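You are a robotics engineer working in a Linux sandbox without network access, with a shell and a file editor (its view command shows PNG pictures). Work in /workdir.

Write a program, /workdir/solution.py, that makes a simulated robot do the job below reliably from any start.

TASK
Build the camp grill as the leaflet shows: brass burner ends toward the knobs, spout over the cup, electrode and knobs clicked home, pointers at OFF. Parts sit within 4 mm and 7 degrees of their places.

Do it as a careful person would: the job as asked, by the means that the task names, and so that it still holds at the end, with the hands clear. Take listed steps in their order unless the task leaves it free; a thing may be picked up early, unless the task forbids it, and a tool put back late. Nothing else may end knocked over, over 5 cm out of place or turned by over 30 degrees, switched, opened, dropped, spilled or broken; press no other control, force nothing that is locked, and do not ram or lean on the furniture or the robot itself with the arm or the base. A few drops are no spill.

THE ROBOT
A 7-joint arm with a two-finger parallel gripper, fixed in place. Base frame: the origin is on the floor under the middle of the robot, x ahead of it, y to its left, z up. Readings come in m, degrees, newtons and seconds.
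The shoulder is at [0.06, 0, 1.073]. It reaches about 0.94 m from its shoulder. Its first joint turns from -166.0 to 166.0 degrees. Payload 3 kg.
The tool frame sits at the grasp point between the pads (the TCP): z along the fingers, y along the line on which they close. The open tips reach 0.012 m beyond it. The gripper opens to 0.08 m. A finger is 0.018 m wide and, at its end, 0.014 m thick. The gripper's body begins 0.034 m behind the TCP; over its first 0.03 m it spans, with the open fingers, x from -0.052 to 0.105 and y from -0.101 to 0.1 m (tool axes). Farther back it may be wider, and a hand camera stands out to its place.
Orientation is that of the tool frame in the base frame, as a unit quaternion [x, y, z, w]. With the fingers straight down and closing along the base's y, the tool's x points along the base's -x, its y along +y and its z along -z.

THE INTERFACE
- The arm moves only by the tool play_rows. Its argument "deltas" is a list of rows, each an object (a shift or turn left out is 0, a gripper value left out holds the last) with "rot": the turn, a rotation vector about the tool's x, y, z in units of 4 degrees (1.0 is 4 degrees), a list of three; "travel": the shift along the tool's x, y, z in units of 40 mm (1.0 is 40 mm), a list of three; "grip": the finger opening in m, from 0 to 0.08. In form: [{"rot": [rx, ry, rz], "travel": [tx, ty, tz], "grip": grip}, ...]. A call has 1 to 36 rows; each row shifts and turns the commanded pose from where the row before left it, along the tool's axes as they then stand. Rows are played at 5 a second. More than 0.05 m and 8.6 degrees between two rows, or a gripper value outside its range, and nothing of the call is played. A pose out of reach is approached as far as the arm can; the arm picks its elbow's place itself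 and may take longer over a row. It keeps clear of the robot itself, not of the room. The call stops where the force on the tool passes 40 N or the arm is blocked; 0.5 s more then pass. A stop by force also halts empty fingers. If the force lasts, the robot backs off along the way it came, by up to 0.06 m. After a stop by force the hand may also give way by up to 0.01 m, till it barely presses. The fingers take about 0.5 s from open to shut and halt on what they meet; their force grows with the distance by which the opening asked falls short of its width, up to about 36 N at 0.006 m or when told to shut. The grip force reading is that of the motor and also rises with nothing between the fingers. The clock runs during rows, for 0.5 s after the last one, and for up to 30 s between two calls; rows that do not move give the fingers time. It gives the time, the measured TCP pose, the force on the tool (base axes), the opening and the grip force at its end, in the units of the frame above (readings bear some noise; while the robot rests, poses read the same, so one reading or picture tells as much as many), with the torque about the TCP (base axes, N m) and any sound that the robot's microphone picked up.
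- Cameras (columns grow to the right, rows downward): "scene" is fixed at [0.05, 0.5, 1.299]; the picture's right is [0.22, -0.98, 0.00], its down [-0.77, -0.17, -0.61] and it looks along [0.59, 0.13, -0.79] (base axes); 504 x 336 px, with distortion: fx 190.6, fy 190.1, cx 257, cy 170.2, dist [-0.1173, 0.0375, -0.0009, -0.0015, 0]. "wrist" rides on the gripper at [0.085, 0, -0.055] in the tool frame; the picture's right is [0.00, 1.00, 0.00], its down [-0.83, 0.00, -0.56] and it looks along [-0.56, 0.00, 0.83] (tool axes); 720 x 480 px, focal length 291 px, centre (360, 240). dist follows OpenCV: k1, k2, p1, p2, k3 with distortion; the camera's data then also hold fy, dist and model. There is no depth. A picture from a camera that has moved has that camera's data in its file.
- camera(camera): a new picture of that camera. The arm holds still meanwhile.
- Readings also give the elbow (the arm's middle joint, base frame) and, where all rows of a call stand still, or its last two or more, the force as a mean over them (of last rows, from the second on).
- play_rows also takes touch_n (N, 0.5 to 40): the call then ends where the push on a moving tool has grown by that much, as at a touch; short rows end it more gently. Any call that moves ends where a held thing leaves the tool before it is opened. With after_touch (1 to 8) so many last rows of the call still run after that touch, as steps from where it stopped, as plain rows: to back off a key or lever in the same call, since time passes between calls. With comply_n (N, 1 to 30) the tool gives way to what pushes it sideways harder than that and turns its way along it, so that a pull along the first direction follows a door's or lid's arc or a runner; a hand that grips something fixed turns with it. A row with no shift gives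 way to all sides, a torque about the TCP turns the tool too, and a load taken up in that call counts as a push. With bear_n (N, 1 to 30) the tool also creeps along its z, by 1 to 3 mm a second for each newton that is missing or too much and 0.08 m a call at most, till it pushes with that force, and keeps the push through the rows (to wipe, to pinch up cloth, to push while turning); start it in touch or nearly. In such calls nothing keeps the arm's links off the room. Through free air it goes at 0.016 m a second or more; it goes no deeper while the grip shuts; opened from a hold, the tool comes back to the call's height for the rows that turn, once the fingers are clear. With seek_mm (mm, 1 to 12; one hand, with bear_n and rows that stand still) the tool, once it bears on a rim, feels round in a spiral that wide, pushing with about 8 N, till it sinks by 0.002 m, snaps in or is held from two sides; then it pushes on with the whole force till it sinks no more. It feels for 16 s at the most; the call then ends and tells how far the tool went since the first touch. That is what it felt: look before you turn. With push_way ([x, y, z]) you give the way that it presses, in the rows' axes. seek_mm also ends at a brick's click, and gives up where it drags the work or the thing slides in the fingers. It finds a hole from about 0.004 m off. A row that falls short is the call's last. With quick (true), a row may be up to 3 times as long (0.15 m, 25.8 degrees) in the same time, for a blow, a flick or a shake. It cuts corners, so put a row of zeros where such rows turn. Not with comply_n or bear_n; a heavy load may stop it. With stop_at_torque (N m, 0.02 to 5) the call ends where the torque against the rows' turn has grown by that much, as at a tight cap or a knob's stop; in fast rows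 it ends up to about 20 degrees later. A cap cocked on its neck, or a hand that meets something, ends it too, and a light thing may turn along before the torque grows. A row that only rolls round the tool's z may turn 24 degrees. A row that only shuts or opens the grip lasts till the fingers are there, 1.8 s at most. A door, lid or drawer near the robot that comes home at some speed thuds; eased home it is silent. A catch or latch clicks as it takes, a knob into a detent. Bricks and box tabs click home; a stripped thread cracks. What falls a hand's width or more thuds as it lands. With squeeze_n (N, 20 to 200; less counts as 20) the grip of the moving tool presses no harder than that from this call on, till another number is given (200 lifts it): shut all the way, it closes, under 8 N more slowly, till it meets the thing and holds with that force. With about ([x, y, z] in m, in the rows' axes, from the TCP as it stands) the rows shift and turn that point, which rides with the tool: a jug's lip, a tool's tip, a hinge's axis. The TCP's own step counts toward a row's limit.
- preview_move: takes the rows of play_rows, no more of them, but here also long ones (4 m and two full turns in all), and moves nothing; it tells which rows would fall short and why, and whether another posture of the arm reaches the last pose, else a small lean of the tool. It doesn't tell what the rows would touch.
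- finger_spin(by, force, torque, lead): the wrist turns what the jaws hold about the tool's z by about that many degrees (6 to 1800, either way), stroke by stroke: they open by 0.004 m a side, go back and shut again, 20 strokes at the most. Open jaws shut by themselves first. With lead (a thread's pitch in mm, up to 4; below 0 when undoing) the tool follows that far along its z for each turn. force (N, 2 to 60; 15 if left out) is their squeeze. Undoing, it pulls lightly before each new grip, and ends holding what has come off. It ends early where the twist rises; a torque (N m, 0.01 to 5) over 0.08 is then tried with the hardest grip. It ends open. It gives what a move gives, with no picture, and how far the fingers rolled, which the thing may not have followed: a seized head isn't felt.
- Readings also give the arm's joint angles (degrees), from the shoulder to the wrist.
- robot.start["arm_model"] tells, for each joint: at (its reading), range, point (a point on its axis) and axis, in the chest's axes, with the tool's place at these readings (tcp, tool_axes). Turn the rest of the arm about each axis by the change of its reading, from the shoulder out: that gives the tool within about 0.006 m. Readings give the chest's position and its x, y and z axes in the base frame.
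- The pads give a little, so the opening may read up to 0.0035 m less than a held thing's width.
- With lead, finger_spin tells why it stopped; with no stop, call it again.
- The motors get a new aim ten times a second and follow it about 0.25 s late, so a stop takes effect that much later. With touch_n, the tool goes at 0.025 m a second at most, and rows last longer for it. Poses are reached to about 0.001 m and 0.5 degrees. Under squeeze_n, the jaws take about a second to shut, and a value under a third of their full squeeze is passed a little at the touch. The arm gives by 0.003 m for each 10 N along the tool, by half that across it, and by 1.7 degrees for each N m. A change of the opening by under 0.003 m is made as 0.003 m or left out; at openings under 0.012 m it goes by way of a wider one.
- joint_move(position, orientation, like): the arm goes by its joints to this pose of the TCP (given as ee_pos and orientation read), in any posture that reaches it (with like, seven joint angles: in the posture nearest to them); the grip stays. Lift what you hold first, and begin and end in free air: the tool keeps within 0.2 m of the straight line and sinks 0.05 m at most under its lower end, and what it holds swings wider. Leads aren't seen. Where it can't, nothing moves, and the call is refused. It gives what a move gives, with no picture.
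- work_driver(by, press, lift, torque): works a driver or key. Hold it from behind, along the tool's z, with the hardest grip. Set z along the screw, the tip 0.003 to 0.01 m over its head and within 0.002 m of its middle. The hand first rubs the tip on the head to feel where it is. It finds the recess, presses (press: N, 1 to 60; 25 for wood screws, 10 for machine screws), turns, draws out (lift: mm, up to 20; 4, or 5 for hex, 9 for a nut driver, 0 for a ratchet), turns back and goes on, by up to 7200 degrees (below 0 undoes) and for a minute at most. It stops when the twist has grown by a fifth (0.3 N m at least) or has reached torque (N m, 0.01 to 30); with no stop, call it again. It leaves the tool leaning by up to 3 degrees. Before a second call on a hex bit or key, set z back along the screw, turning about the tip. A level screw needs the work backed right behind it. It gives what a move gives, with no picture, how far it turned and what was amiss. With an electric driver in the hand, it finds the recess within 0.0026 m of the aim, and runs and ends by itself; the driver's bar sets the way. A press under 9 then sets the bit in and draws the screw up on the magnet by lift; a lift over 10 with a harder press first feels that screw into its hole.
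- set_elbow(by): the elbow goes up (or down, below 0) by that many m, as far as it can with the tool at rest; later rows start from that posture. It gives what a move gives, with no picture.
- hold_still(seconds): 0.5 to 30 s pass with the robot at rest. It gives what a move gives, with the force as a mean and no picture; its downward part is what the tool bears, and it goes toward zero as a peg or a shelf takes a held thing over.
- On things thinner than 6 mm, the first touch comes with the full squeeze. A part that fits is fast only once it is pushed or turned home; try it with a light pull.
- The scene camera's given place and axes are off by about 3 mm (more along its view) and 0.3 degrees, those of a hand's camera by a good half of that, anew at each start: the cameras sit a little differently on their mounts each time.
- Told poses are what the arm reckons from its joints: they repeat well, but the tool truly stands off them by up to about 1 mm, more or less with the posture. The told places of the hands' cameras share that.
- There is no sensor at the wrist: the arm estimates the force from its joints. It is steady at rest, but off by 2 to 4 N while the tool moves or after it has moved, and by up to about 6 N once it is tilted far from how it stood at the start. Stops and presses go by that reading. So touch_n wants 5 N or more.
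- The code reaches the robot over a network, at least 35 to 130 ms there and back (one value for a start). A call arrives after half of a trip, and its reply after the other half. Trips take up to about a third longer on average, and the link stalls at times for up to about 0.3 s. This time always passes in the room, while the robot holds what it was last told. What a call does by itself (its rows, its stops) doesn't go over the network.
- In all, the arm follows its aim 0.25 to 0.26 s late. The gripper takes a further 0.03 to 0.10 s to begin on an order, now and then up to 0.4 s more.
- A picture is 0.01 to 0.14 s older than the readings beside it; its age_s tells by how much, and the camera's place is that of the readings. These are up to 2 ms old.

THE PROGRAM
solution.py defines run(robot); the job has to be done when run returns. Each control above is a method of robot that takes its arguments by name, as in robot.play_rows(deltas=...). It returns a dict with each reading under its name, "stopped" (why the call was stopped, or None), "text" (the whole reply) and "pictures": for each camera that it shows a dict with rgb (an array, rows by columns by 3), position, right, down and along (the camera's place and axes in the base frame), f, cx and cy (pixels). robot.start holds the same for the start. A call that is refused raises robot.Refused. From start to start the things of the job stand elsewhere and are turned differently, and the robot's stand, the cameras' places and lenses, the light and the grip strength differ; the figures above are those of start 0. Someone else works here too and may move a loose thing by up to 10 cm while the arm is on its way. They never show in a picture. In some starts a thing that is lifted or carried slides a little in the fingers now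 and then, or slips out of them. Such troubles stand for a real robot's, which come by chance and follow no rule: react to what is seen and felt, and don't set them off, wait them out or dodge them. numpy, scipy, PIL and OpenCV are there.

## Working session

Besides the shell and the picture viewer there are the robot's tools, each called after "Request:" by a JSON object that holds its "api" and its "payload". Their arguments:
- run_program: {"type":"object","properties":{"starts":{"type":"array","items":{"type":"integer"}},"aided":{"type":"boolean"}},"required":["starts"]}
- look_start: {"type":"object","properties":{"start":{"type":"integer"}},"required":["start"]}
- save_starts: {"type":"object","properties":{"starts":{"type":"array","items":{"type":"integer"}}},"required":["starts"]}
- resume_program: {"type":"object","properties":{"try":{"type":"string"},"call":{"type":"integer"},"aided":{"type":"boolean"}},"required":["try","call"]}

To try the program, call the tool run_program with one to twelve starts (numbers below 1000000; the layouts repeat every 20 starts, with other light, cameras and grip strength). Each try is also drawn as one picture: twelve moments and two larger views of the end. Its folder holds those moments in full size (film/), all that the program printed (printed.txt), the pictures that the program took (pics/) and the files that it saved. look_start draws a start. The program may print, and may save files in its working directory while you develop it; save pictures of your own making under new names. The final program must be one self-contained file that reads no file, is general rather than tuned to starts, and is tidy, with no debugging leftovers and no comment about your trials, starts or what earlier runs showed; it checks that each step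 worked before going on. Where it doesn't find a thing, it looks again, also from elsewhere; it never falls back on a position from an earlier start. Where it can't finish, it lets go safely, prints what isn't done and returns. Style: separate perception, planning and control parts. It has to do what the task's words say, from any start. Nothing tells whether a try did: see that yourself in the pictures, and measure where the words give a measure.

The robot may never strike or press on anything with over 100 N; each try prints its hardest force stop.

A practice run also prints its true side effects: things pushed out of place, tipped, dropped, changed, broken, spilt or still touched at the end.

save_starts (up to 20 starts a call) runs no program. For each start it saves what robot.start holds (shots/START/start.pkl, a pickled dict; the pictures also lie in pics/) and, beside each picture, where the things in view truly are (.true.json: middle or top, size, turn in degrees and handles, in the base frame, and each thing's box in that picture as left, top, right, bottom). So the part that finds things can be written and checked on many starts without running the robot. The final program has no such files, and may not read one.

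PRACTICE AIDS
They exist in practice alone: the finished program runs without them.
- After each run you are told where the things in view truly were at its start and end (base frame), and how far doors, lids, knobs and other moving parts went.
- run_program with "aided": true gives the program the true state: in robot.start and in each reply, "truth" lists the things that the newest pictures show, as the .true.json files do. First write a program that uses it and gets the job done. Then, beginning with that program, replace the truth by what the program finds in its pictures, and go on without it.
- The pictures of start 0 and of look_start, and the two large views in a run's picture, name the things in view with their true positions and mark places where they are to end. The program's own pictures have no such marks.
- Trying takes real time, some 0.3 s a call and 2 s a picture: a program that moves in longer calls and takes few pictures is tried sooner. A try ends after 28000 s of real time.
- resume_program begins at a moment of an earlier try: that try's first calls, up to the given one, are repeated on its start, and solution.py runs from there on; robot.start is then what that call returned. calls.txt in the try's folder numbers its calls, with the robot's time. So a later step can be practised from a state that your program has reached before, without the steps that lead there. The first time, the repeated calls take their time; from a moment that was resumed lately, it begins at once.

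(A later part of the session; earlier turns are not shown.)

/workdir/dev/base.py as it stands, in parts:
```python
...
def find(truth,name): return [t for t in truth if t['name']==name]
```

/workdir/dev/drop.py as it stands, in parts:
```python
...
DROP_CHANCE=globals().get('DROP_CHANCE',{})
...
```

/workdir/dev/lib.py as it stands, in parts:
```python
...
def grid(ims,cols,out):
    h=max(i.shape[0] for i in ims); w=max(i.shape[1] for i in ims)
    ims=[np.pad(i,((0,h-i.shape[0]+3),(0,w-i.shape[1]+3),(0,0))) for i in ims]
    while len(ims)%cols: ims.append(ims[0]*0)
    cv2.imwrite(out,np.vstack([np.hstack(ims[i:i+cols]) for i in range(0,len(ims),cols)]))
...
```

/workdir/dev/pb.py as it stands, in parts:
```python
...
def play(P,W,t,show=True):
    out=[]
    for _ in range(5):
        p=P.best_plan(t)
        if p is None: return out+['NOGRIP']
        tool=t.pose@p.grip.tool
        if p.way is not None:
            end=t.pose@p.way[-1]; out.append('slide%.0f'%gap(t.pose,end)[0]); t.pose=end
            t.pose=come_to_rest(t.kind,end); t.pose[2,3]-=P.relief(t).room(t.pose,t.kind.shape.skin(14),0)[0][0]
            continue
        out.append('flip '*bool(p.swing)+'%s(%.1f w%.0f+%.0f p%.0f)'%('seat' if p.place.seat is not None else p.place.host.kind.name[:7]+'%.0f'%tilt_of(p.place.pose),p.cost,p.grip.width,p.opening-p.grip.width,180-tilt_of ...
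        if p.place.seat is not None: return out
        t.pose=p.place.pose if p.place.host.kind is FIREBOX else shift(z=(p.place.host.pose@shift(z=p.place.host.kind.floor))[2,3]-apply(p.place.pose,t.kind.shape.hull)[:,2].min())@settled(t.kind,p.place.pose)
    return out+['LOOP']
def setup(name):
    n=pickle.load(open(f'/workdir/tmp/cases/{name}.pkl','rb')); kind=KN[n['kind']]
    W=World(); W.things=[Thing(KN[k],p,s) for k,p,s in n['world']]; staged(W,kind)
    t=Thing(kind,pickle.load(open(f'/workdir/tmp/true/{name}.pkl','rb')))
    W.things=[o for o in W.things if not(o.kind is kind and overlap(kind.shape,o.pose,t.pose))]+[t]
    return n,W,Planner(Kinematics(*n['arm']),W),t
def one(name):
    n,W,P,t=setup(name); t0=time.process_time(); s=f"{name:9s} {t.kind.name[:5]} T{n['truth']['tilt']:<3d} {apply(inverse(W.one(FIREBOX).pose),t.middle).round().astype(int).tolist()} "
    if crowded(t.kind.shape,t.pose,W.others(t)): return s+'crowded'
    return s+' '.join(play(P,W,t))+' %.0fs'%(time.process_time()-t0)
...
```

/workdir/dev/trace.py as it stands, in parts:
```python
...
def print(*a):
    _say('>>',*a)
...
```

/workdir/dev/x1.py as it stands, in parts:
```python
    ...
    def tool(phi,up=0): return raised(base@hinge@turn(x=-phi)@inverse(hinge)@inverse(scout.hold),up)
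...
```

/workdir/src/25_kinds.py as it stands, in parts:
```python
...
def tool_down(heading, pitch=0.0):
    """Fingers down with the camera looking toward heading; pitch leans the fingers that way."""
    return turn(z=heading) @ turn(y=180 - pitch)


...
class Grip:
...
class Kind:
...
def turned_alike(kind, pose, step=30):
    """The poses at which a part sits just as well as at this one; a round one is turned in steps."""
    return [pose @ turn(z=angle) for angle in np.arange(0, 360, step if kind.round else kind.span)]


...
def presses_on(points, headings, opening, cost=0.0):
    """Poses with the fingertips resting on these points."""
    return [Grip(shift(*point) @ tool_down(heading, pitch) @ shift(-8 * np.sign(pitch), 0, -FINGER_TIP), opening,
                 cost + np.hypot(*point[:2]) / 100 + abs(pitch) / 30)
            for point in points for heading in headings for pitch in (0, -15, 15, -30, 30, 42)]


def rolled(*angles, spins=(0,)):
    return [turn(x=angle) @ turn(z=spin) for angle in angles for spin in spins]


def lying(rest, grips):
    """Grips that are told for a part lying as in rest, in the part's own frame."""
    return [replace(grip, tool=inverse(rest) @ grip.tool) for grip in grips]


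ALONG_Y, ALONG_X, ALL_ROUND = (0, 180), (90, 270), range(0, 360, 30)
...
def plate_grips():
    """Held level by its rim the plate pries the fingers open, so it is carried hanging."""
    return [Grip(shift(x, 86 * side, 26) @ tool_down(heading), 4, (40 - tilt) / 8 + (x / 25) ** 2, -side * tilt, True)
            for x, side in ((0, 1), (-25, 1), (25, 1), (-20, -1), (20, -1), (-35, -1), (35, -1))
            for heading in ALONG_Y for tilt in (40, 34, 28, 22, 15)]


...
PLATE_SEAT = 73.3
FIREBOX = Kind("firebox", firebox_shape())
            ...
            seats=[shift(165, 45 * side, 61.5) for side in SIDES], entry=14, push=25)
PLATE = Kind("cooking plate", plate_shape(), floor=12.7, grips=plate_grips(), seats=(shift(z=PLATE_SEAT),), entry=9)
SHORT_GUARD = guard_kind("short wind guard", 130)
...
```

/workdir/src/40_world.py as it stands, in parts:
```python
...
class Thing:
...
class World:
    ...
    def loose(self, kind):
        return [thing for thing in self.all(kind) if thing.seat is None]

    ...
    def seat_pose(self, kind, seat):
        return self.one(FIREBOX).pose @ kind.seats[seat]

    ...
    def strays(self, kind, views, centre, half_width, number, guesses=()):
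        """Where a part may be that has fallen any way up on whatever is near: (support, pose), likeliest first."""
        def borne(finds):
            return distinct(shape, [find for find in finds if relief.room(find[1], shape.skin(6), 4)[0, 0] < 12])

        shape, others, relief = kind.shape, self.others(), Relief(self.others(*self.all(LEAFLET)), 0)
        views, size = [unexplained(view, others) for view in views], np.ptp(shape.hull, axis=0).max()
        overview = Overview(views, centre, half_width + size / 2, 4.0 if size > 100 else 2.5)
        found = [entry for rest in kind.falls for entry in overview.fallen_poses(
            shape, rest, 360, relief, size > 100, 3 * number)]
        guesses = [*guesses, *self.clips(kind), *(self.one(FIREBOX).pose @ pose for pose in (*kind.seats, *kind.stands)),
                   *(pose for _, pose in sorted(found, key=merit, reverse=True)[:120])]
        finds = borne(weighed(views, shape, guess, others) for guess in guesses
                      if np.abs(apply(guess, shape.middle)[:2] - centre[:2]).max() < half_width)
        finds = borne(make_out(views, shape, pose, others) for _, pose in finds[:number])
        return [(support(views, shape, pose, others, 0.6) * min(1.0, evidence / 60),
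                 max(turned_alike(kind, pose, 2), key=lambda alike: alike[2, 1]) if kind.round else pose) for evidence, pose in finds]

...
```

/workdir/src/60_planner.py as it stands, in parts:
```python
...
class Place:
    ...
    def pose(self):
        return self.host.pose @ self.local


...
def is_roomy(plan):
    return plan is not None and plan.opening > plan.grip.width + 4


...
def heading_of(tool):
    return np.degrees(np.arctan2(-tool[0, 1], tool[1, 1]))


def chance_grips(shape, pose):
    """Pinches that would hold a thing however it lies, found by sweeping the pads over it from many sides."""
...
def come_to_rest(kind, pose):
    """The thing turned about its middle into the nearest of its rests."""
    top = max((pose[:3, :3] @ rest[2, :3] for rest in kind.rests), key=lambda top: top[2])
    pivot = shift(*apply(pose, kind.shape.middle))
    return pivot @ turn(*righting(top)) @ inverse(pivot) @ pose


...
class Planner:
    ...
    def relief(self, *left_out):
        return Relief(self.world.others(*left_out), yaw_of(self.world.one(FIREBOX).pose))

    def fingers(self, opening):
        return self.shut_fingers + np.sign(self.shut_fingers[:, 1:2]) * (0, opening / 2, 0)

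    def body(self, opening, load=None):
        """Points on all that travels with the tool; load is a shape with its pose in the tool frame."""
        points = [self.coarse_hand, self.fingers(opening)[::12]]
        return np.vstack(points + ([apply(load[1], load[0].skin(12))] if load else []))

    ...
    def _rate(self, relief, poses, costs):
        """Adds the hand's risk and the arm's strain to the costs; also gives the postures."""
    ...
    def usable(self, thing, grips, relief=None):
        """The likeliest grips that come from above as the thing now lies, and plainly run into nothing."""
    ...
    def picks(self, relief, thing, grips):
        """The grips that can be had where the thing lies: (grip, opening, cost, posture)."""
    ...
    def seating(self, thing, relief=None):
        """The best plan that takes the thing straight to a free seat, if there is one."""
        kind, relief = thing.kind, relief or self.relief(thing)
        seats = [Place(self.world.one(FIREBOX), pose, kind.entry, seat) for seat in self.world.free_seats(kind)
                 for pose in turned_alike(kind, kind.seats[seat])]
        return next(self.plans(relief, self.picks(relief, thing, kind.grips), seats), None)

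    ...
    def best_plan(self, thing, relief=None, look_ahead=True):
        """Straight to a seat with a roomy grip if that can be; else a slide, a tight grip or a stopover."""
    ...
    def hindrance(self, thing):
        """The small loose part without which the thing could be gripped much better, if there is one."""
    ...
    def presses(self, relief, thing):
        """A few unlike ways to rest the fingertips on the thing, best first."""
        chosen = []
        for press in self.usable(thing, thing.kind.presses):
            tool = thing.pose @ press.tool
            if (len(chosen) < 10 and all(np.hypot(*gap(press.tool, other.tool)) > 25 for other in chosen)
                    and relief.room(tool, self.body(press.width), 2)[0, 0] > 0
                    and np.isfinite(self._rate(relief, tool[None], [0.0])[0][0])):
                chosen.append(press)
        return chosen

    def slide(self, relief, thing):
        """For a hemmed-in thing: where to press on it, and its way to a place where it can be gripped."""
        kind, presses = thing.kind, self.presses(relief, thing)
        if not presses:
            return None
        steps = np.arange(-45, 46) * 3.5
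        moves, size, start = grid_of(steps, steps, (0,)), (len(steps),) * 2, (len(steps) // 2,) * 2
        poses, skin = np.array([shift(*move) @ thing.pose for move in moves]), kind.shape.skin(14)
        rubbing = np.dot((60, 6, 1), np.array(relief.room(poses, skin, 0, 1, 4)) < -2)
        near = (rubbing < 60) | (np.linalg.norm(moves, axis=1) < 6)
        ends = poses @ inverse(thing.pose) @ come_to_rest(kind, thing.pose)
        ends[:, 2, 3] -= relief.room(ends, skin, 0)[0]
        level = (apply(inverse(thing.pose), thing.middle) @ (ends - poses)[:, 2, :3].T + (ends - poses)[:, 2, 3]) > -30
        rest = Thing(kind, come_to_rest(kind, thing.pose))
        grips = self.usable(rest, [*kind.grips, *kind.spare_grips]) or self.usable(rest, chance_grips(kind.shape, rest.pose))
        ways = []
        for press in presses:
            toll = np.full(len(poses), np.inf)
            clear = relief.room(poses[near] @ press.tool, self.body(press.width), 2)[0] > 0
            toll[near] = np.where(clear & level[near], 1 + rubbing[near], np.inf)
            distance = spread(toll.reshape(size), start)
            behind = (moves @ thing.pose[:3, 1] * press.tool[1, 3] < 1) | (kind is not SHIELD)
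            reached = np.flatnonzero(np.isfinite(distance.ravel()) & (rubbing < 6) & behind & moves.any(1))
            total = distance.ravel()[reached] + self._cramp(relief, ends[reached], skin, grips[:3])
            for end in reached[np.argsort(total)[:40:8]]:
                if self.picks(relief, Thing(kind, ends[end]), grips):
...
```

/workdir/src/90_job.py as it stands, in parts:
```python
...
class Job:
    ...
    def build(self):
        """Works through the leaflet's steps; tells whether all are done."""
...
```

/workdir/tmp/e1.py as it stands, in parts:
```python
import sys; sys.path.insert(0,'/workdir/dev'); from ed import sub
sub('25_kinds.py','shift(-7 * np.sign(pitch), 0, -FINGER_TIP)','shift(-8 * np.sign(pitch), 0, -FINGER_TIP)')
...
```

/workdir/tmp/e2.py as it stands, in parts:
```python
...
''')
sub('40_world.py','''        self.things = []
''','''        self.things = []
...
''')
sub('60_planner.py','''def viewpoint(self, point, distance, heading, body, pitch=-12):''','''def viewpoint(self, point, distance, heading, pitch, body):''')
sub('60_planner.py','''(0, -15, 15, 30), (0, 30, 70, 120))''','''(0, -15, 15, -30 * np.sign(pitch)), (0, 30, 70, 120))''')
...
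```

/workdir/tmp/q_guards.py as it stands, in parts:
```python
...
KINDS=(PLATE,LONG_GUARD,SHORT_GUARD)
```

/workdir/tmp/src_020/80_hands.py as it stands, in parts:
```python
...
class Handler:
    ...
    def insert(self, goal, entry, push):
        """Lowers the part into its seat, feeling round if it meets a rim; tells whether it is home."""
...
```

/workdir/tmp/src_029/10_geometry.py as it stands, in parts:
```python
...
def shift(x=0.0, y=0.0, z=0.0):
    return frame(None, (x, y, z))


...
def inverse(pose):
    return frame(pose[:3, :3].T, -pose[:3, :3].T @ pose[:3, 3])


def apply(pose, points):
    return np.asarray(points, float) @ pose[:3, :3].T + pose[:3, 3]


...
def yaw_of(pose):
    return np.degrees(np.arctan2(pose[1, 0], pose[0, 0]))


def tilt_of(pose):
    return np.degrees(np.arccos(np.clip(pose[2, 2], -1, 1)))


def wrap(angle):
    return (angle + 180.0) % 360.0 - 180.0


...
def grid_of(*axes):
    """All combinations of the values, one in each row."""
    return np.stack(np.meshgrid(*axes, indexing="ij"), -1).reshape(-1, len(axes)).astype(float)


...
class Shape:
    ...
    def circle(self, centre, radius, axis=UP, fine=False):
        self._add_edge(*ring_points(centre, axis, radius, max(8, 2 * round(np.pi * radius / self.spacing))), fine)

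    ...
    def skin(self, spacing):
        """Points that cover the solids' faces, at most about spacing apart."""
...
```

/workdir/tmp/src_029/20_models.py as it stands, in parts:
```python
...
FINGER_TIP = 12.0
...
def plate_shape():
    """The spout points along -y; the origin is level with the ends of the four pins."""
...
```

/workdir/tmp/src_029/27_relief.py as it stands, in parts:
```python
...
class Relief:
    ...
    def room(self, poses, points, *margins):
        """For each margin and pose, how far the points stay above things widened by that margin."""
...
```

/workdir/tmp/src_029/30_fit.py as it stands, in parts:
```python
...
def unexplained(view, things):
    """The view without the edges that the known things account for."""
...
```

```bash
cd /workdir; python3 - <<'EOF'
import sys; sys.path.insert(0,'/workdir/dev'); from ed import sub
sub('40_world.py','''relief.room(find[1], shape.skin(6), 4)[0, 0] < 12])''','''relief.room(find[1], skin, 4)[0, 0] < 12])''')
sub('40_world.py','''        views, size = [unexplained(view, others) for view in views], np.ptp(shape.hull, axis=0).max()
''','''        views, skin, size = [unexplained(view, others) for view in views], shape.skin(6), np.ptp(shape.hull, axis=0).max()
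''')
EOF
cd dev; export OMP_NUM_THREADS=1; cat > t2.py <<'EOF'
from pb import *
n,W,P,t=setup(sys.argv[1]); R=P.relief(t); kind=t.kind
print('usable',len(P.usable(t,kind.presses)),'presses',[(p.tool[:3,3].round().tolist(),round(p.cost,1)) for p in P.presses(R,t)])
print('picks',len(P.picks(R,t,kind.grips)),len(P.picks(R,t,kind.spare_grips)),len(P.picks(R,t,chance_grips(kind.shape,t.pose))),len(chance_grips(kind.shape,t.pose)))
print('room',R.room(t.pose,kind.shape.skin(14),0,1,4).ravel(), t.pose.round(2))
H=R.maps[0]; im=cv2.applyColorMap(np.clip((H-740)*3,0,255).astype(np.uint8),cv2.COLORMAP_JET)
for p in apply(R.to_map@t.pose,kind.shape.points): cv2.circle(im,(int(p[1]),int(p[0])),1,(255,255,255),-1)
c=apply(R.to_map,t.middle).astype(int); cv2.imwrite('/workdir/tmp/a.png',cv2.resize(im[max(0,c[0]-170):c[0]+170,max(0,c[1]-170):c[1]+170],None,fx=1.6,fy=1.6))
EOF
python3 t2.py 031_17_1
```

```text
usable 352 presses [([-22.0, 13.0, 34.0], np.float64(0.7)), ([0.0, 15.0, 29.0], np.float64(0.5)), ([0.0, 13.0, 34.0], np.float64(0.5)), ([-43.0, 13.0, 34.0], np.float64(0.9)), ([-22.0, 13.0, 34.0], np.float64(0.7)), ([-17.0, 15.0, 32.0], np.float64(1.2)), ([-17.0, 15.0, 32.0], np.float64(1.2)), ([0.0, 16.0, 33.0], np.float64(1.0)), ([-24.0, 15.0, 30.0], np.float64(1.2)), ([-24.0, 15.0, 30.0], np.float64(1.2))]
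picks 0 0 0 154
room [-0.41 -0.42 -1.06] [[  0.01  -0.15   0.99 539.58]
 [  0.99   0.14   0.01 306.83]
 [ -0.14   0.98   0.15 750.13]
 [  0.     0.     0.     1.  ]]
```

View /workdir/tmp/a.png

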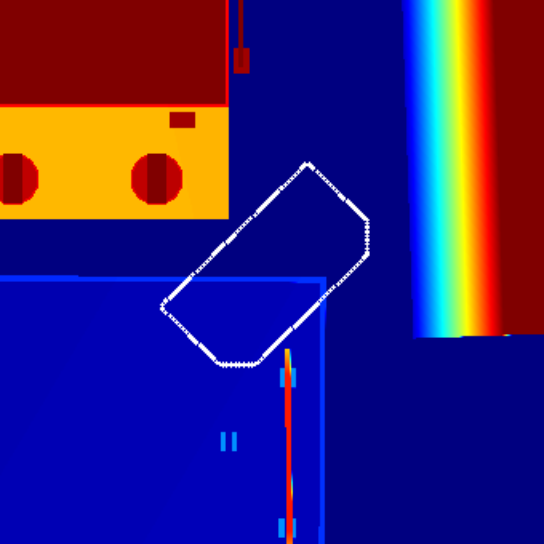

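```bash
cd /workdir/dev; export OMP_NUM_THREADS=1; cat > t2.py <<'EOF'
from pb import *
n,W,P,t=setup(sys.argv[1]); kind=t.kind
for o in W.loose(kind):
    if o is not t: o.pose=W.seat_pose(kind,0); o.seat=0
R=P.relief(t); G=chance_grips(kind.shape,t.pose)+list(kind.spare_grips)+list(kind.grips)
U=P.usable(t,G,R); print(len(G),len(U))
for g in U[:400:12]:
    tool=t.pose@g.tool; print(g.tool[:3,3].round(),'w%.0f p%.0f r%.0f'%(g.width,180-tilt_of(tool),np.degrees(np.arcsin(tool[2,1]))),'fing',R.room(tool,P.fingers(g.width+3),0)[0].round(1),'hand',R.room(tool,P.hand,2)[0].round(1))
print(play(P,W,t))
EOF
python3 t2.py 031_17_1
```

```text
732 362
[ 0.  7. 35.] w68 p8 r-1 fing [-51.5] hand [-36.3]
[-15.   7.  35.] w68 p8 r-1 fing [-30.] hand [-36.5]
[ 0.  3. 32.] w66 p24 r-22 fing [-69.5] hand [-80.6]
[15.  3. 36.] w66 p10 r5 fing [-49.5] hand [-30.2]
[-30.  11.  34.] w68 p12 r-8 fing [-19.] hand [-44.1]
[-15.   3.  32.] w66 p24 r-22 fing [-51.3] hand [-79.2]
[-30.   3.  36.] w66 p10 r5 fing [-15.9] hand [-27.8]
[-30.   4.  36.] w66 p10 r5 fing [-15.] hand [-26.8]
[ 0. 26. 44.] w72 p50 r50 fing [-17.8] hand [-14.2]
[-34.   5.  34.] w68 p19 r-12 fing [-29.] hand [-59.8]
[ 4. 10. 33.] w68 p12 r12 fing [-57.2] hand [-53.6]
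[ 0. 30. 50.] w72 p64 r-61 fing [-14.6] hand [-56.2]
[-43.   4.  34.] w68 p12 r12 fing [-12.] hand [-50.]
[-20.   7.  34.] w68 p12 r-12 fing [-35.7] hand [-53.4]
[29. 26. 44.] w72 p50 r50 fing [-21.3] hand [-34.]
[-15.  11.  33.] w68 p46 r-12 fing [-44.7] hand [-82.1]
[14. 30. 50.] w72 p61 r61 fing [-21.2] hand [-28.]
[-24.  10.  33.] w68 p32 r12 fing [-37.] hand [-58.8]
[-14.  26.  44.] w72 p53 r50 fing [-16.7] hand [-30.5]
[-29.  26.  44.] w72 p51 r-50 fing [-12.5] hand [-23.3]
[14. 30. 50.] w72 p61 r61 fing [-21.] hand [-28.4]
[ 0. 26. 44.] w72 p58 r50 fing [-15.3] hand [-93.3]
[-42.  11.  33.] w68 p32 r-12 fing [-24.2] hand [-62.]
[-37.   6.  34.] w68 p46 r-12 fing [-4.5] hand [-32.4]
[-42.  10.  33.] w68 p46 r-12 fing [-4.1] hand [-24.5]
[29. 30. 50.] w72 p62 r61 fing [-22.] hand [-74.6]
[14. 30. 50.] w72 p71 r-61 fing [-20.] hand [-191.]
[-50.  10.  33.] w68 p32 r12 fing [-10.8] hand [-60.6]
[-57.   5.  33.] w68 p32 r-12 fing [-10.] hand [-19.3]
[29. 30. 50.] w72 p71 r-61 fing [-21.] hand [-197.]
[-29.  30.  50.] w72 p67 r61 fing [-15.1] hand [-48.9]
['NOGRIP']
```

```bash
cd /workdir/dev; export OMP_NUM_THREADS=1; sed -n 131,141p ../runs/031_start1/trace.txt | sed 's/array//g; s/  */ /g' | cut -c1-150; python3 mv.py 3 0.62 031_start1:56 031_start1:57 031_start1:59
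```

```text
[296|v56] refit short wind guard 0.79 [ 0. -0.1 0.1 0. -0.1 -0. ] z754.7
[296|v56] plan short wind guard ('18.4 o60.0 w60.0', ([ 0. , -13.4, 34. ]), 'h-161', 'p6', 15, None)
[306|v56] sink -5 err [-0. -0.1 -0.4] [-0.1 0.3 0.3] F [ 0.6 -0.3 0.5] stopped in row 7: the force on
[310|v56] plan short wind guard ('10.3 o81.6 w67.6', ([30. , -7.2, 35.2]), 'h109', 'p7', None, ('firebox', None, 90))
[314|v57] refit short wind guard 0.80 [ 0.4 0. -4.6 -1.4 2.9 2.8] z754.2
[314|v57] plan short wind guard ('10.1 o81.6 w67.6', ([30. , -7.2, 35.2]), 'h106', 'p6', None, ('firebox', None, 90))
[318|v58] refit short wind guard 0.90 [ 0.3 -0.4 -0.1 -0. -0.1 0. ] z754.6
[318|v58] plan short wind guard ('10.1 o81.6 w67.6', ([30. , -7.2, 35.2]), 'h106', 'p6', None, ('firebox', None, 90))
[321|v58] sink 6 err [ 1.8 1.2 13.3] [ 0.3 -0.2 0.1] F [ 0.1 -1.4 -0.1] stopped in row 5: the force on
[322|v58] sink -4 err [ 1.7 0.9 13.4] [ 0.3 -0. -0.1] F [ 0.8 0.7 -0.7] stopped in row 3: the force on
[322|v58] >> the fingers met something beside the short wind guard
```

View /workdir/tmp/a.png

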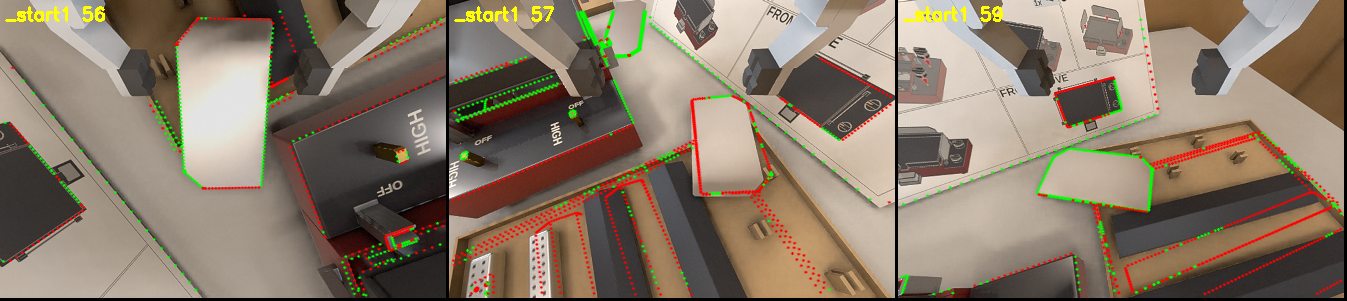

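```bash
cd /workdir; cat > tmp/e1.py <<'EOF'
import sys; sys.path.insert(0,'/workdir/dev'); from ed import sub
sub('60_planner.py','''        poses, skin = np.array([shift(*move) @ thing.pose for move in moves]), kind.shape.skin(14)
''','''        rest = Thing(kind, come_to_rest(kind, thing.pose))
        top = thing.pose[:3, :3] @ rest.pose[2, :3]
        moves[:, 2] = np.maximum(0, -moves @ top / top[2]) * (0.9 < top[2] < 0.998)       # a ramp rides up what it lies on
        poses, skin = np.array([shift(*move) @ thing.pose for move in moves]), kind.shape.skin(14)
''')
sub('60_planner.py','''        ends = poses @ inverse(thing.pose) @ come_to_rest(kind, thing.pose)
''','''        ends = poses @ inverse(thing.pose) @ rest.pose
''')
sub('60_planner.py','''> -30
        rest = Thing(kind, come_to_rest(kind, thing.pose))
''','''> -30
''')
EOF
python3 tmp/e1.py; cd dev; export OMP_NUM_THREADS=1; python3 t2.py 031_17_1 | tail -1; (time python3 pb.py > ../tmp/pb_all.txt) 2>&1 | grep real; grep -c . ../tmp/pb_all.txt; grep "NOGRIP\|LOOP\|crowded\|slide" ../tmp/pb_all.txt | cut -c1-170
```

```text
['slide39', 'firebox90(8.0 w68+14 p0)', 'seat(6.5 w72+14 p60)']
real	3m51.558s
136
027_0_0   burne T0   [23, 151, 8] slide191 seat(1.4 w20+14 p0) 3s
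027_8_2   burne T0   [10, 144, 9] slide215 seat(3.1 w20+14 p0) 5s
026_18_0  elect T90  [45, -113, 7] NOGRIP 2s
026_19_0  elect T90  [-204, -125, 15] NOGRIP 3s
027_1_0   elect T90  [-210, -106, 11] NOGRIP 2s
027_6_0   elect T90  [131, 30, 67] NOGRIP 3s
028_1_0   elect T90  [-270, -126, 11] NOGRIP 3s
028_5_0   elect T90  [-294, -26, 23] NOGRIP 3s
026_18_7  knob T131 [50, -110, 14] NOGRIP 1s
027_15_4  knob T88  [80, 57, 37] crowded
027_1_6   knob T88  [-84, -51, 46] crowded
025_5_0   long  T66  [-234, 142, 15] slide8 firebox90(6.4 w68+14 p0) seat(5.9 w72+14 p60) 15s
031_1_0   long  T90  [-94, 155, 1] slide102 firebox90(7.6 w68+14 p0) seat(5.7 w72+14 p60) 14s
031_17_1  short T82  [224, 118, 15] slide118 firebox90(6.7 w68+14 p0) seat(5.9 w72+14 p60) 18s
031_1_1   short T87  [221, 118, 16] slide53 firebox90(7.6 w68+14 p0) seat(6.0 w72+14 p60) 16s
```

```bash
cd /workdir/dev; export OMP_NUM_THREADS=1; cat > rel.py <<'EOF'
# rel.py half CASE... : height maps round the fallen parts
from pb import *
ims=[]; h=int(sys.argv[1])
for name in sys.argv[2:]:
    n,W,P,t=setup(name); R=P.relief(t); H=R.maps[0]; im=cv2.applyColorMap(np.clip((H-740)*3,0,255).astype(np.uint8),cv2.COLORMAP_JET); s=300/(2*h)
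    im=cv2.copyMakeBorder(im,h,h,h,h,cv2.BORDER_REPLICATE); c=apply(R.to_map,t.middle).astype(int); im=cv2.resize(im[c[0]:c[0]+2*h,c[1]:c[1]+2*h],(300,300),interpolation=cv2.INTER_NEAREST)
    for p in apply(R.to_map@t.pose,t.kind.shape.skin(3)): cv2.circle(im,(int((p[1]-c[1]+h)*s),int((p[0]-c[0]+h)*s)),1,(255,255,255),-1)
    hin=P.hindrance(t); cv2.putText(im,name+' '+str(hin and hin.kind.name),(5,15),0,.5,(0,255,255),1); ims.append(im)
grid(ims,4,'/workdir/tmp/a.png')
EOF
python3 rel.py 90 026_18_0 026_19_0 027_1_0 027_6_0 028_1_0 028_5_0 026_18_7 027_0_0; grep -c elect ../tmp/pb_all.txt
```

```text
14
```

View /workdir/tmp/a.png

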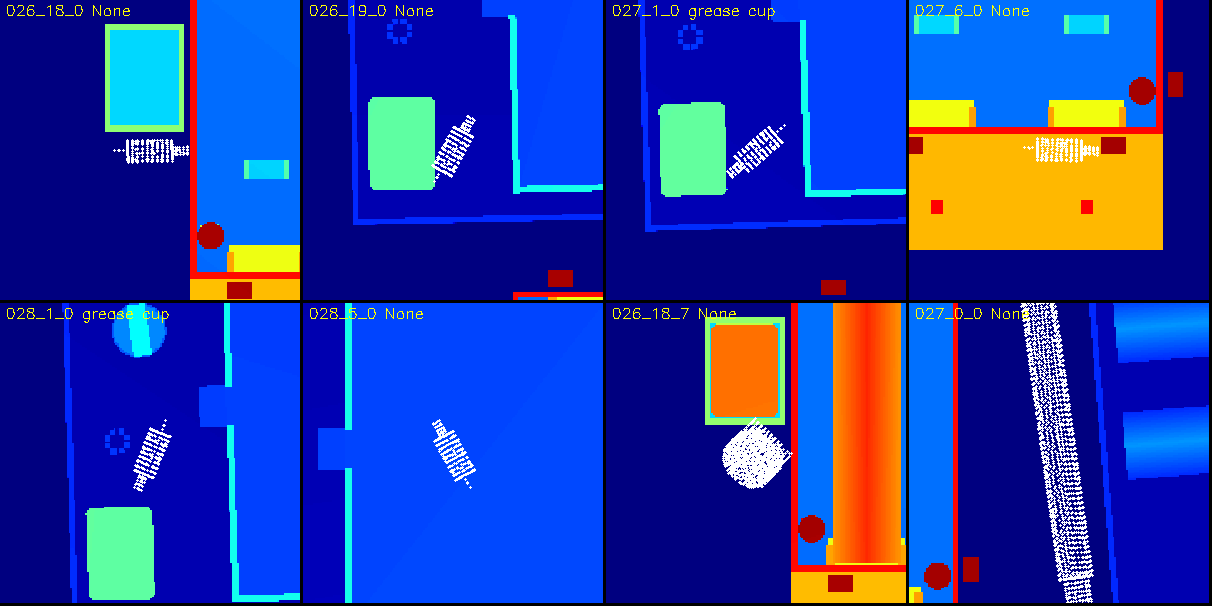

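```bash
cd /workdir/dev; export OMP_NUM_THREADS=1; python3 - <<'EOF'
s=open('pb.py').read()
s=s.replace("    W.things=[o for o in W.things if not(o.kind is kind and overlap","    if kind.round: t.pose=max(turned_alike(kind,t.pose,2),key=lambda p:p[2,1])\n    W.things=[o for o in W.things if not(o.kind is kind and overlap")
s=s.replace("        p=P.best_plan(t)\n","        h=not is_roomy(P.seating(t)) and P.hindrance(t)\n        if h: out.append('clear '+h.kind.name[:4]); W.things.remove(h); continue\n        p=P.best_plan(t)\n")
open('pb.py','w').write(s)
EOF
python3 pb.py electrode | cut -c1-150
```

```text
026_13_0  elect T19  [-6, 1, 49] seat(0.3 w13+14 p18) 1s
026_16_0  elect T0   [-95, -78, 94] seat(0.0 w13+14 p0) 1s
026_18_0  elect T90  [45, -113, 7] NOGRIP 4s
026_19_0  elect T90  [-204, -125, 15] clear grea plate t90(9.2 w13+14 p10) firebox0(1.6 w13+14 p0) seat(0.1 w13+14 p0) 27s
027_12_0  elect T0   [-161, -85, 22] seat(1.6 w13+14 p15) 0s
027_17_0  elect T0   [-182, -100, 26] seat(2.1 w13+14 p15) 0s
027_1_0   elect T90  [-210, -106, 11] clear grea plate t90(12.5 w37+9 p0) firebox0(3.2 w13+14 p10) seat(0.0 w13+14 p0) 22s
027_6_0   elect T90  [131, 30, 67] NOGRIP 4s
027_7_0   elect T0   [95, -77, 94] seat(0.0 w13+14 p0) 1s
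027_8_0   elect T0   [60, -109, 22] cooking48(20.2 w14+5 p12) firebox0(1.9 w13+14 p0) seat(0.2 w13+14 p0) 16s
028_1_0   elect T90  [-270, -126, 11] cooking90(12.2 w14+14 p0) firebox0(2.5 w13+14 p10) seat(0.0 w13+14 p0) 22s
028_3_0   elect T0   [345, 98, 28] seat(0.1 w13+14 p1) 1s
028_5_0   elect T90  [-294, -26, 23] firebox0(2.0 w13+14 p0) seat(0.1 w13+14 p0) 5s
028_8_0   elect T0   [168, -309, 28] seat(0.1 w13+14 p0) 1s
```

```bash
cd /workdir; cat > tmp/e1.py <<'EOF'
import sys; sys.path.insert(0,'/workdir/dev'); from ed import sub
sub('60_planner.py','''        chosen = []
        for press in self.usable(thing, thing.kind.presses):
''','''        skin, chosen = apply(thing.pose, thing.kind.shape.skin(3)), []
        top = skin[(skin[:, 2] - 0.3 * np.hypot(*(skin - thing.middle).T[:2])).argmax()]
        for press in self.usable(thing, [*thing.kind.presses, *lying(thing.pose, presses_on([top], ALL_ROUND, 2))]):
''')
EOF
python3 tmp/e1.py; cd dev; export OMP_NUM_THREADS=1; python3 pb.py 026_18_0 027_6_0 026_18_7 | cut -c1-150; cat mkstate.py; grep -n "DROP" ../runs/026_start18/trace.txt ../runs/027_start6/trace.txt | cut -c1-100
```

```text
026_18_0  elect T90  [45, -113, 7] NOGRIP 5s
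027_6_0   elect T90  [131, 30, 67] slide27 firebox0(2.3 w13+14 p0) seat(0.0 w13+14 p0) 14s
026_18_7  knob T131 [50, -110, 14] NOGRIP 8s
# mkstate.py RUN VIEW -> dev/state.py (restores the world as it was after that view; resume at the printed call)
import pickle,sys,glob,base64
L=pickle.load(open(sorted(glob.glob(f'/workdir/runs/{sys.argv[1]}*/log.pkl'))[0],'rb')); i=int(sys.argv[2])
d=L['views'][i]; w=L['views'][min(i+1,len(L['views'])-1)]
S=dict(world=w['world'],mount=w['mount'],white=w['white'],start={k:L['start'][k] for k in('arm_model','chest position')})
open('/workdir/dev/state.py','w').write(f'''import base64
_ST=pickle.loads(base64.b64decode({base64.b64encode(pickle.dumps(S))!r}))
def _restore(self):
    KN={{k.name:k for k in (FIREBOX,LEAFLET,PLATE_TRAY,BURNER_TRAY,*ORDER)}}
    self.arm.lens.mount,self.arm.lens.white=_ST['mount'],_ST['white']
    self.world.things=[Thing(KN[n],p,s) for n,p,s in _ST['world']]
    self.look()
Scout.get_bearings=_restore
_ai=Arm.__init__
def _arm_init(self,robot):
    robot.start=dict(robot.start,**_ST['start']); _ai(self,robot)
Arm.__init__=_arm_init
''')
print('resume at call',d['call']-1,[(n[:9],s) for n,p,s in w['world']])
../runs/026_start18/trace.txt:11:[57|v12] DROP electrode 0.74 [395.  316.9 825.6]
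../runs/026_start18/trace.txt:77:[184|v36] DROP burner 1.00 [512.2 239.9 838.8]
../runs/026_start18/trace.txt:119:[267|v50] DROP burner 0.99 [455.9 310.  837.1]
../runs/026_start18/trace.txt:160:[349|v64] DROP flame shield 1.00 [457.3 310.5 837.1]
../runs/026_start18/trace.txt:405:[1060|v218] DROP flame shield 0.00 [671.1  79.3 773.4]
../runs/026_start18/trace.txt:464:[1198|v244] DROP grease cup 0.61 [320.2 375.2 811.1]
../runs/026_start18/trace.txt:528:[1348|v272] DROP knob 1.00 [381.2 136.7 844.8]
../runs/026_start18/trace.txt:621:[1549|v311] DROP knob 0.61 [330.8 341.  841.5]
```

```bash
cd /workdir; sed -i 's/for pitch in (0, -15, 15, -30, 30, 42)\]/for pitch in (0, -15, 15, -30, 30, -42)]/' src/25_kinds.py; cd dev; export OMP_NUM_THREADS=1; python3 pb.py 026_18_0 027_6_0 026_18_7 | cut -c1-150; cat > t2.py <<'EOF'
from pb import *
for name in sys.argv[1:]:
    n,W,P,t=setup(name); kind=t.kind; R=P.relief(t)
    skin=apply(t.pose,kind.shape.skin(3)); top=skin[(skin[:, 2] - 0.3 * np.hypot(*(skin - t.middle).T[:2])).argmax()]
    print(name,apply(inverse(W.one(FIREBOX).pose),top).round(),len(P.presses(R,t)))
    out=[]
    for g in presses_on([top],ALL_ROUND,2):
        out.append((R.room(g.tool,P.body(2),2)[0,0].round(1),R.room(g.tool,P.fingers(2),1)[0,0].round(1),R.room(g.tool,P.hand,2)[0,0].round(1),round(wrap(heading_of(g.tool)-yaw_of(W.one(FIREBOX).pose))),round(np.degrees(np.arcsin(-g.tool[2,0]))),P._rate(R,g.tool[None],[0.])[0][0].round(1)))
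    for o in sorted(out,reverse=True)[:5]: print(*o)
EOF
python3 t2.py 026_18_0 026_18_7
```

```text
026_18_0  elect T90  [45, -113, 7] NOGRIP 5s
027_6_0   elect T90  [131, 30, 67] slide27 firebox0(2.3 w13+14 p0) seat(0.0 w13+14 p0) 13s
026_18_7  knob T131 [50, -110, 14] slide74 plate t90(12.1 w32+14 p15) cooking14(6.1 w30+14 p15) seat(1.5 w11+14 p0) 39s
026_18_0 [  45. -112.   13.] 0
-24.4 -31.4 1.8 82 30 1.7
-26.2 -31.4 -14.0 112 30 inf
-26.5 -31.2 -11.9 82 15 inf
-27.3 -29.9 -28.2 22 30 inf
-28.3 -31.4 -28.3 52 30 inf
026_18_7 [  50. -111.   35.] 1
0.9 -2.5 15.4 -68 -42 0.0
-0.6 -5.1 10.1 112 30 1.1
-1.5 -5.1 10.1 -68 -30 0.4
-4.1 -6.6 9.9 -98 -15 0.0
-4.3 -6.6 1.6 82 -15 1.0
```

```bash
cd /workdir; cat > tmp/e1.py <<'EOF'
import sys; sys.path.insert(0,'/workdir/dev'); from ed import sub
sub('25_kinds.py','''    """Poses with the fingertips resting on these points."""
    return [Grip(shift(*point) @ tool_down(heading, pitch) @ shift(-8 * np.sign(pitch), 0, -FINGER_TIP), opening,
                 cost + np.hypot(*point[:2]) / 100 + abs(pitch) / 30)
            for point in points for heading in headings for pitch in (0, -15, 15, -30, 30, -42)]''',
'''    """Poses with the fingertips resting on these points."""
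    return [Grip(shift(*point) @ tool_down(heading, pitch) @ shift(-8 * np.sign(pitch), aside, -FINGER_TIP), opening,
                 cost + np.hypot(*point[:2]) / 100 + abs(pitch) / 30 + abs(aside) / 10)
            for point in points for heading, pitch, aside in grid_of(headings, (0, -15, 15, -30, 30, -42), (0, -11, 11))]''')
sub('60_planner.py','''*lying(thing.pose, presses_on([top], ALL_ROUND, 2))]):''','''*on_top], relief):''')
sub('60_planner.py','''        for press in self.usable(thing, [*thing.kind.presses, ''','''        on_top = lying(thing.pose, presses_on([top], range(0, 360, 15), 2))
        for press in self.usable(thing, [*thing.kind.presses, ''')
EOF
python3 tmp/e1.py; cd dev; export OMP_NUM_THREADS=1; python3 pb.py 026_18_0 027_6_0 026_18_7 027_0_0 027_8_2 031_1_ 031_17_1 025_5_0| cut -c1-150
```

```text
027_0_0   burne T0   [23, 151, 8] slide191 seat(1.4 w20+14 p0) 5s
027_8_2   burne T0   [10, 144, 9] slide215 seat(3.1 w20+14 p0) 9s
026_18_0  elect T90  [45, -113, 7] NOGRIP 4s
027_6_0   elect T90  [131, 30, 67] slide27 firebox0(2.3 w13+14 p0) seat(0.0 w13+14 p0) 15s
026_18_7  knob T131 [50, -110, 14] slide75 plate t90(12.1 w32+14 p15) cooking14(6.1 w30+14 p15) seat(1.5 w11+14 p0) 47s
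025_5_0   long  T66  [-234, 142, 15] slide8 firebox90(6.4 w68+14 p0) seat(5.9 w72+14 p60) 30s
031_1_0   long  T90  [-94, 155, 1] slide102 firebox90(7.6 w68+14 p0) seat(5.7 w72+14 p60) 28s
031_17_1  short T82  [224, 118, 15] slide118 firebox90(6.7 w68+14 p0) seat(5.9 w72+14 p60) 35s
031_1_1   short T87  [221, 118, 16] slide53 firebox90(7.6 w68+14 p0) seat(6.0 w72+14 p60) 31s
031_1_2   short T90  [-302, -16, 4] firebox90(7.3 w68+14 p0) seat(6.0 w72+14 p60) 6s
```

```bash
cd /workdir; cat > tmp/e1.py <<'EOF'
import sys; sys.path.insert(0,'/workdir/dev'); from ed import sub
sub('25_kinds.py','''shift(-8 * np.sign(pitch), aside, -FINGER_TIP), opening,
                 cost + np.hypot(*point[:2]) / 100 + abs(pitch) / 30 + abs(aside) / 10)
            for point in points for heading, pitch, aside in grid_of(headings, (0, -15, 15, -30, 30, -42), (0, -11, 11))]''',
'''shift(-8 * np.sign(pitch), 0, -FINGER_TIP), opening,
                 cost + np.hypot(*point[:2]) / 100 + abs(pitch) / 30)
            for point in points for heading in headings for pitch in (0, -15, 15, -30, 30, -42)]''')
sub('60_planner.py','''presses_on([top], range(0, 360, 15), 2))''','''presses_on([top], ALL_ROUND, 2))''')
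sub('60_planner.py','''*on_top], relief):''','''*on_top]):''')
EOF
python3 tmp/e1.py; cat > dev/res.sh <<'EOF'
#!/bin/bash
# res.sh RUN VIEW KINDS : build for a resume, with only these kinds to do
cd /workdir; python3 dev/mkstate.py $1 $2 | cut -c1-22; echo "KINDS=($3,); DROP_CHANCE={}" > tmp/q_res.py
python3 dev/build.py dev/spy.py dev/trace.py dev/state.py tmp/q_res.py dev/drop.py
EOF
chmod +x dev/res.sh; dev/res.sh 031_start1 26 LONG_GUARD
```

```text
resume at call 134 [('
```

Request:
{"api": "resume_program", "payload": {"try": "031_start1", "call": 134, "aided": true}}

```text
start 1: the program ran to its end; ended at 474 s after 122 calls; force stops 0; side effects: none; picture: runs/032_start1/film.png
truly, at the start (base frame, m): camp grill firebox middle [0.445, 0.368, 0.781], turned -47.0 degrees; burner tube middle [0.585, 0.062, 0.752], turned -45.0 degrees; flame shield middle [0.665, 0.141, 0.753], turned -45.0 degrees; burner tube middle [0.622, 0.098, 0.752], turned -45.0 degrees; flame shield middle [0.714, 0.191, 0.753], turned -45.0 degrees; long wind guard middle [0.323, 0.712, 0.778], turned -45.0 degrees; short wind guard middle [0.765, 0.27, 0.778], turned -45.0 degrees; short wind guard middle [0.767, 0.216, 0.778], turned -45.0 degrees; small grease cup middle [0.189, 0.455, 0.762], turned -45.0 degrees; small cooking plate middle [0.231, 0.619, 0.759], turned -45.0 degrees; camp grill knob middle [0.057, 0.587, 0.758], turned -45.0 degrees; camp grill knob middle [0.105, 0.56, 0.758], turned -39.0 degrees; white spark electrode middle [0.147, 0.521, 0.75], turned -145.0 degrees; burner tray middle [0.679, 0.156, 0.751], turned -45.0 degrees
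truly, at the end (base frame, m): camp grill firebox middle [0.445, 0.368, 0.781], turned -47.0 degrees; burner tube middle [0.585, 0.062, 0.752], turned -45.0 degrees; flame shield middle [0.665, 0.141, 0.753], turned -45.0 degrees; burner tube middle [0.622, 0.098, 0.752], turned -45.0 degrees; flame shield middle [0.714, 0.191, 0.753], turned -45.0 degrees; long wind guard middle [0.512, 0.467, 0.834], turned -47.0 degrees; short wind guard middle [0.765, 0.27, 0.778], turned -45.0 degrees; short wind guard middle [0.767, 0.216, 0.778], turned -45.0 degrees; small grease cup middle [0.189, 0.455, 0.762], turned -45.0 degrees; small cooking plate middle [0.434, 0.394, 0.829], turned -47.0 degrees; camp grill knob middle [0.056, 0.587, 0.758], turned -45.0 degrees; camp grill knob middle [0.105, 0.56, 0.758], turned -39.0 degrees; white spark electrode middle [0.147, 0.521, 0.751], turned -145.0 degrees; camp grill leaflet middle [0.761, 0.534, 0.873], turned -37.0 degrees; burner tray middle [0.679, 0.156, 0.751], turned -45.0 degrees; camp grill plate tray middle [0.223, 0.612, 0.751], turned -45.0 degrees
long  down | grill is built
```

```bash
cd /workdir; dev/res.sh 031_start17 44 SHORT_GUARD; grep -n "DROP elec" -A6 runs/027_start6/trace.txt | cut -c1-80; grep -n "1549" -A12 runs/026_start18/trace.txt | cut -c1-80 | grep -v refit
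```

```text
resume at call 233 [('
621:[1549|v311] DROP knob 0.61 [330.8 341.  841.5]
622-[1551|v311] >> let go on purpose: knob
623-[1551|v311] RECOVER let go on purpose: knob None [324.  341.3 848.3] None
624-[1557|v311] q [ 22   6  30 138  -4  49   2]
625-[1562|v312] q [ 21   0  26 146  18  39  56]
626-[1568|v313] q [ 25   0  33 146 -18  40 -55]
```

Request:
{"api": "resume_program", "payload": {"try": "031_start17", "call": 233, "aided": true}}

```text
start 17: the program ran to its end; ended at 727 s after 130 calls; force stops 0; side effects: none; picture: runs/033_start17/film.png
truly, at the start (base frame, m): camp grill firebox middle [0.338, 0.35, 0.781], turned -45.0 degrees; burner tube middle [0.479, 0.027, 0.752], turned -45.0 degrees; flame shield middle [0.559, 0.106, 0.753], turned -45.0 degrees; burner tube middle [0.515, 0.063, 0.752], turned -45.0 degrees; flame shield middle [0.608, 0.155, 0.753], turned -45.0 degrees; long wind guard middle [0.217, 0.677, 0.778], turned -45.0 degrees; short wind guard middle [0.659, 0.235, 0.778], turned -45.0 degrees; short wind guard middle [0.661, 0.18, 0.778], turned -45.0 degrees; small grease cup middle [0.083, 0.419, 0.762], turned -45.0 degrees; small cooking plate middle [0.125, 0.584, 0.759], turned -45.0 degrees; camp grill knob middle [-0.053, 0.566, 0.758], turned 100.0 degrees; camp grill knob middle [0.013, 0.508, 0.758], turned -24.0 degrees; white spark electrode middle [0.035, 0.467, 0.768], turned -45.0 degrees; camp grill leaflet middle [0.578, 0.552, 0.873], turned -43.0 degrees; camp grill plate tray middle [0.117, 0.576, 0.751], turned -45.0 degrees; burner tray middle [0.573, 0.12, 0.751], turned -45.0 degrees
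truly, at the end (base frame, m): camp grill firebox middle [0.338, 0.35, 0.781], turned -45.0 degrees; burner tube middle [0.48, 0.027, 0.752], turned -45.0 degrees; flame shield middle [0.559, 0.106, 0.753], turned -45.0 degrees; burner tube middle [0.516, 0.063, 0.752], turned -45.0 degrees; flame shield middle [0.607, 0.153, 0.753], turned -43.0 degrees; long wind guard middle [0.401, 0.451, 0.834], turned -45.0 degrees; short wind guard middle [0.241, 0.472, 0.834], turned 45.0 degrees; short wind guard middle [0.422, 0.292, 0.834], turned -135.0 degrees; small grease cup middle [0.083, 0.419, 0.762], turned -45.0 degrees; small cooking plate middle [0.325, 0.377, 0.829], turned -45.0 degrees; camp grill knob middle [-0.054, 0.566, 0.758], turned 100.0 degrees; camp grill knob middle [0.013, 0.508, 0.758], turned -24.0 degrees; white spark electrode middle [0.035, 0.467, 0.768], turned -45.0 degrees; camp grill leaflet middle [0.578, 0.552, 0.873], turned -43.0 degrees; camp grill plate tray middle [0.117, 0.576, 0.751], turned -45.0 degrees; burner tray middle [0.573, 0.12, 0.751], turned -45.0 degrees
short  down | grill is built
```

```bash
cd /workdir; python3 - <<'EOF'
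import sys; sys.path.insert(0,'/workdir/dev'); from ed import sub
sub('25_kinds.py','''PLATE = Kind("cooking plate", plate_shape(), floor=12.7, grips=plate_grips(), seats=(shift(z=PLATE_SEAT),), entry=9)''',
'''PLATE = Kind("cooking plate", plate_shape(), falls=rolled(0, 180), floor=12.7, grips=plate_grips(),
             seats=(shift(z=PLATE_SEAT),), entry=9)''')
EOF
printf "DROP_CHANCE={'cooking plate':1}\nKINDS=(PLATE,)\n" > tmp/q_plate.py; python3 dev/build.py dev/spy.py dev/trace.py tmp/q_plate.py dev/drop.py
```

```text
(no output)
```

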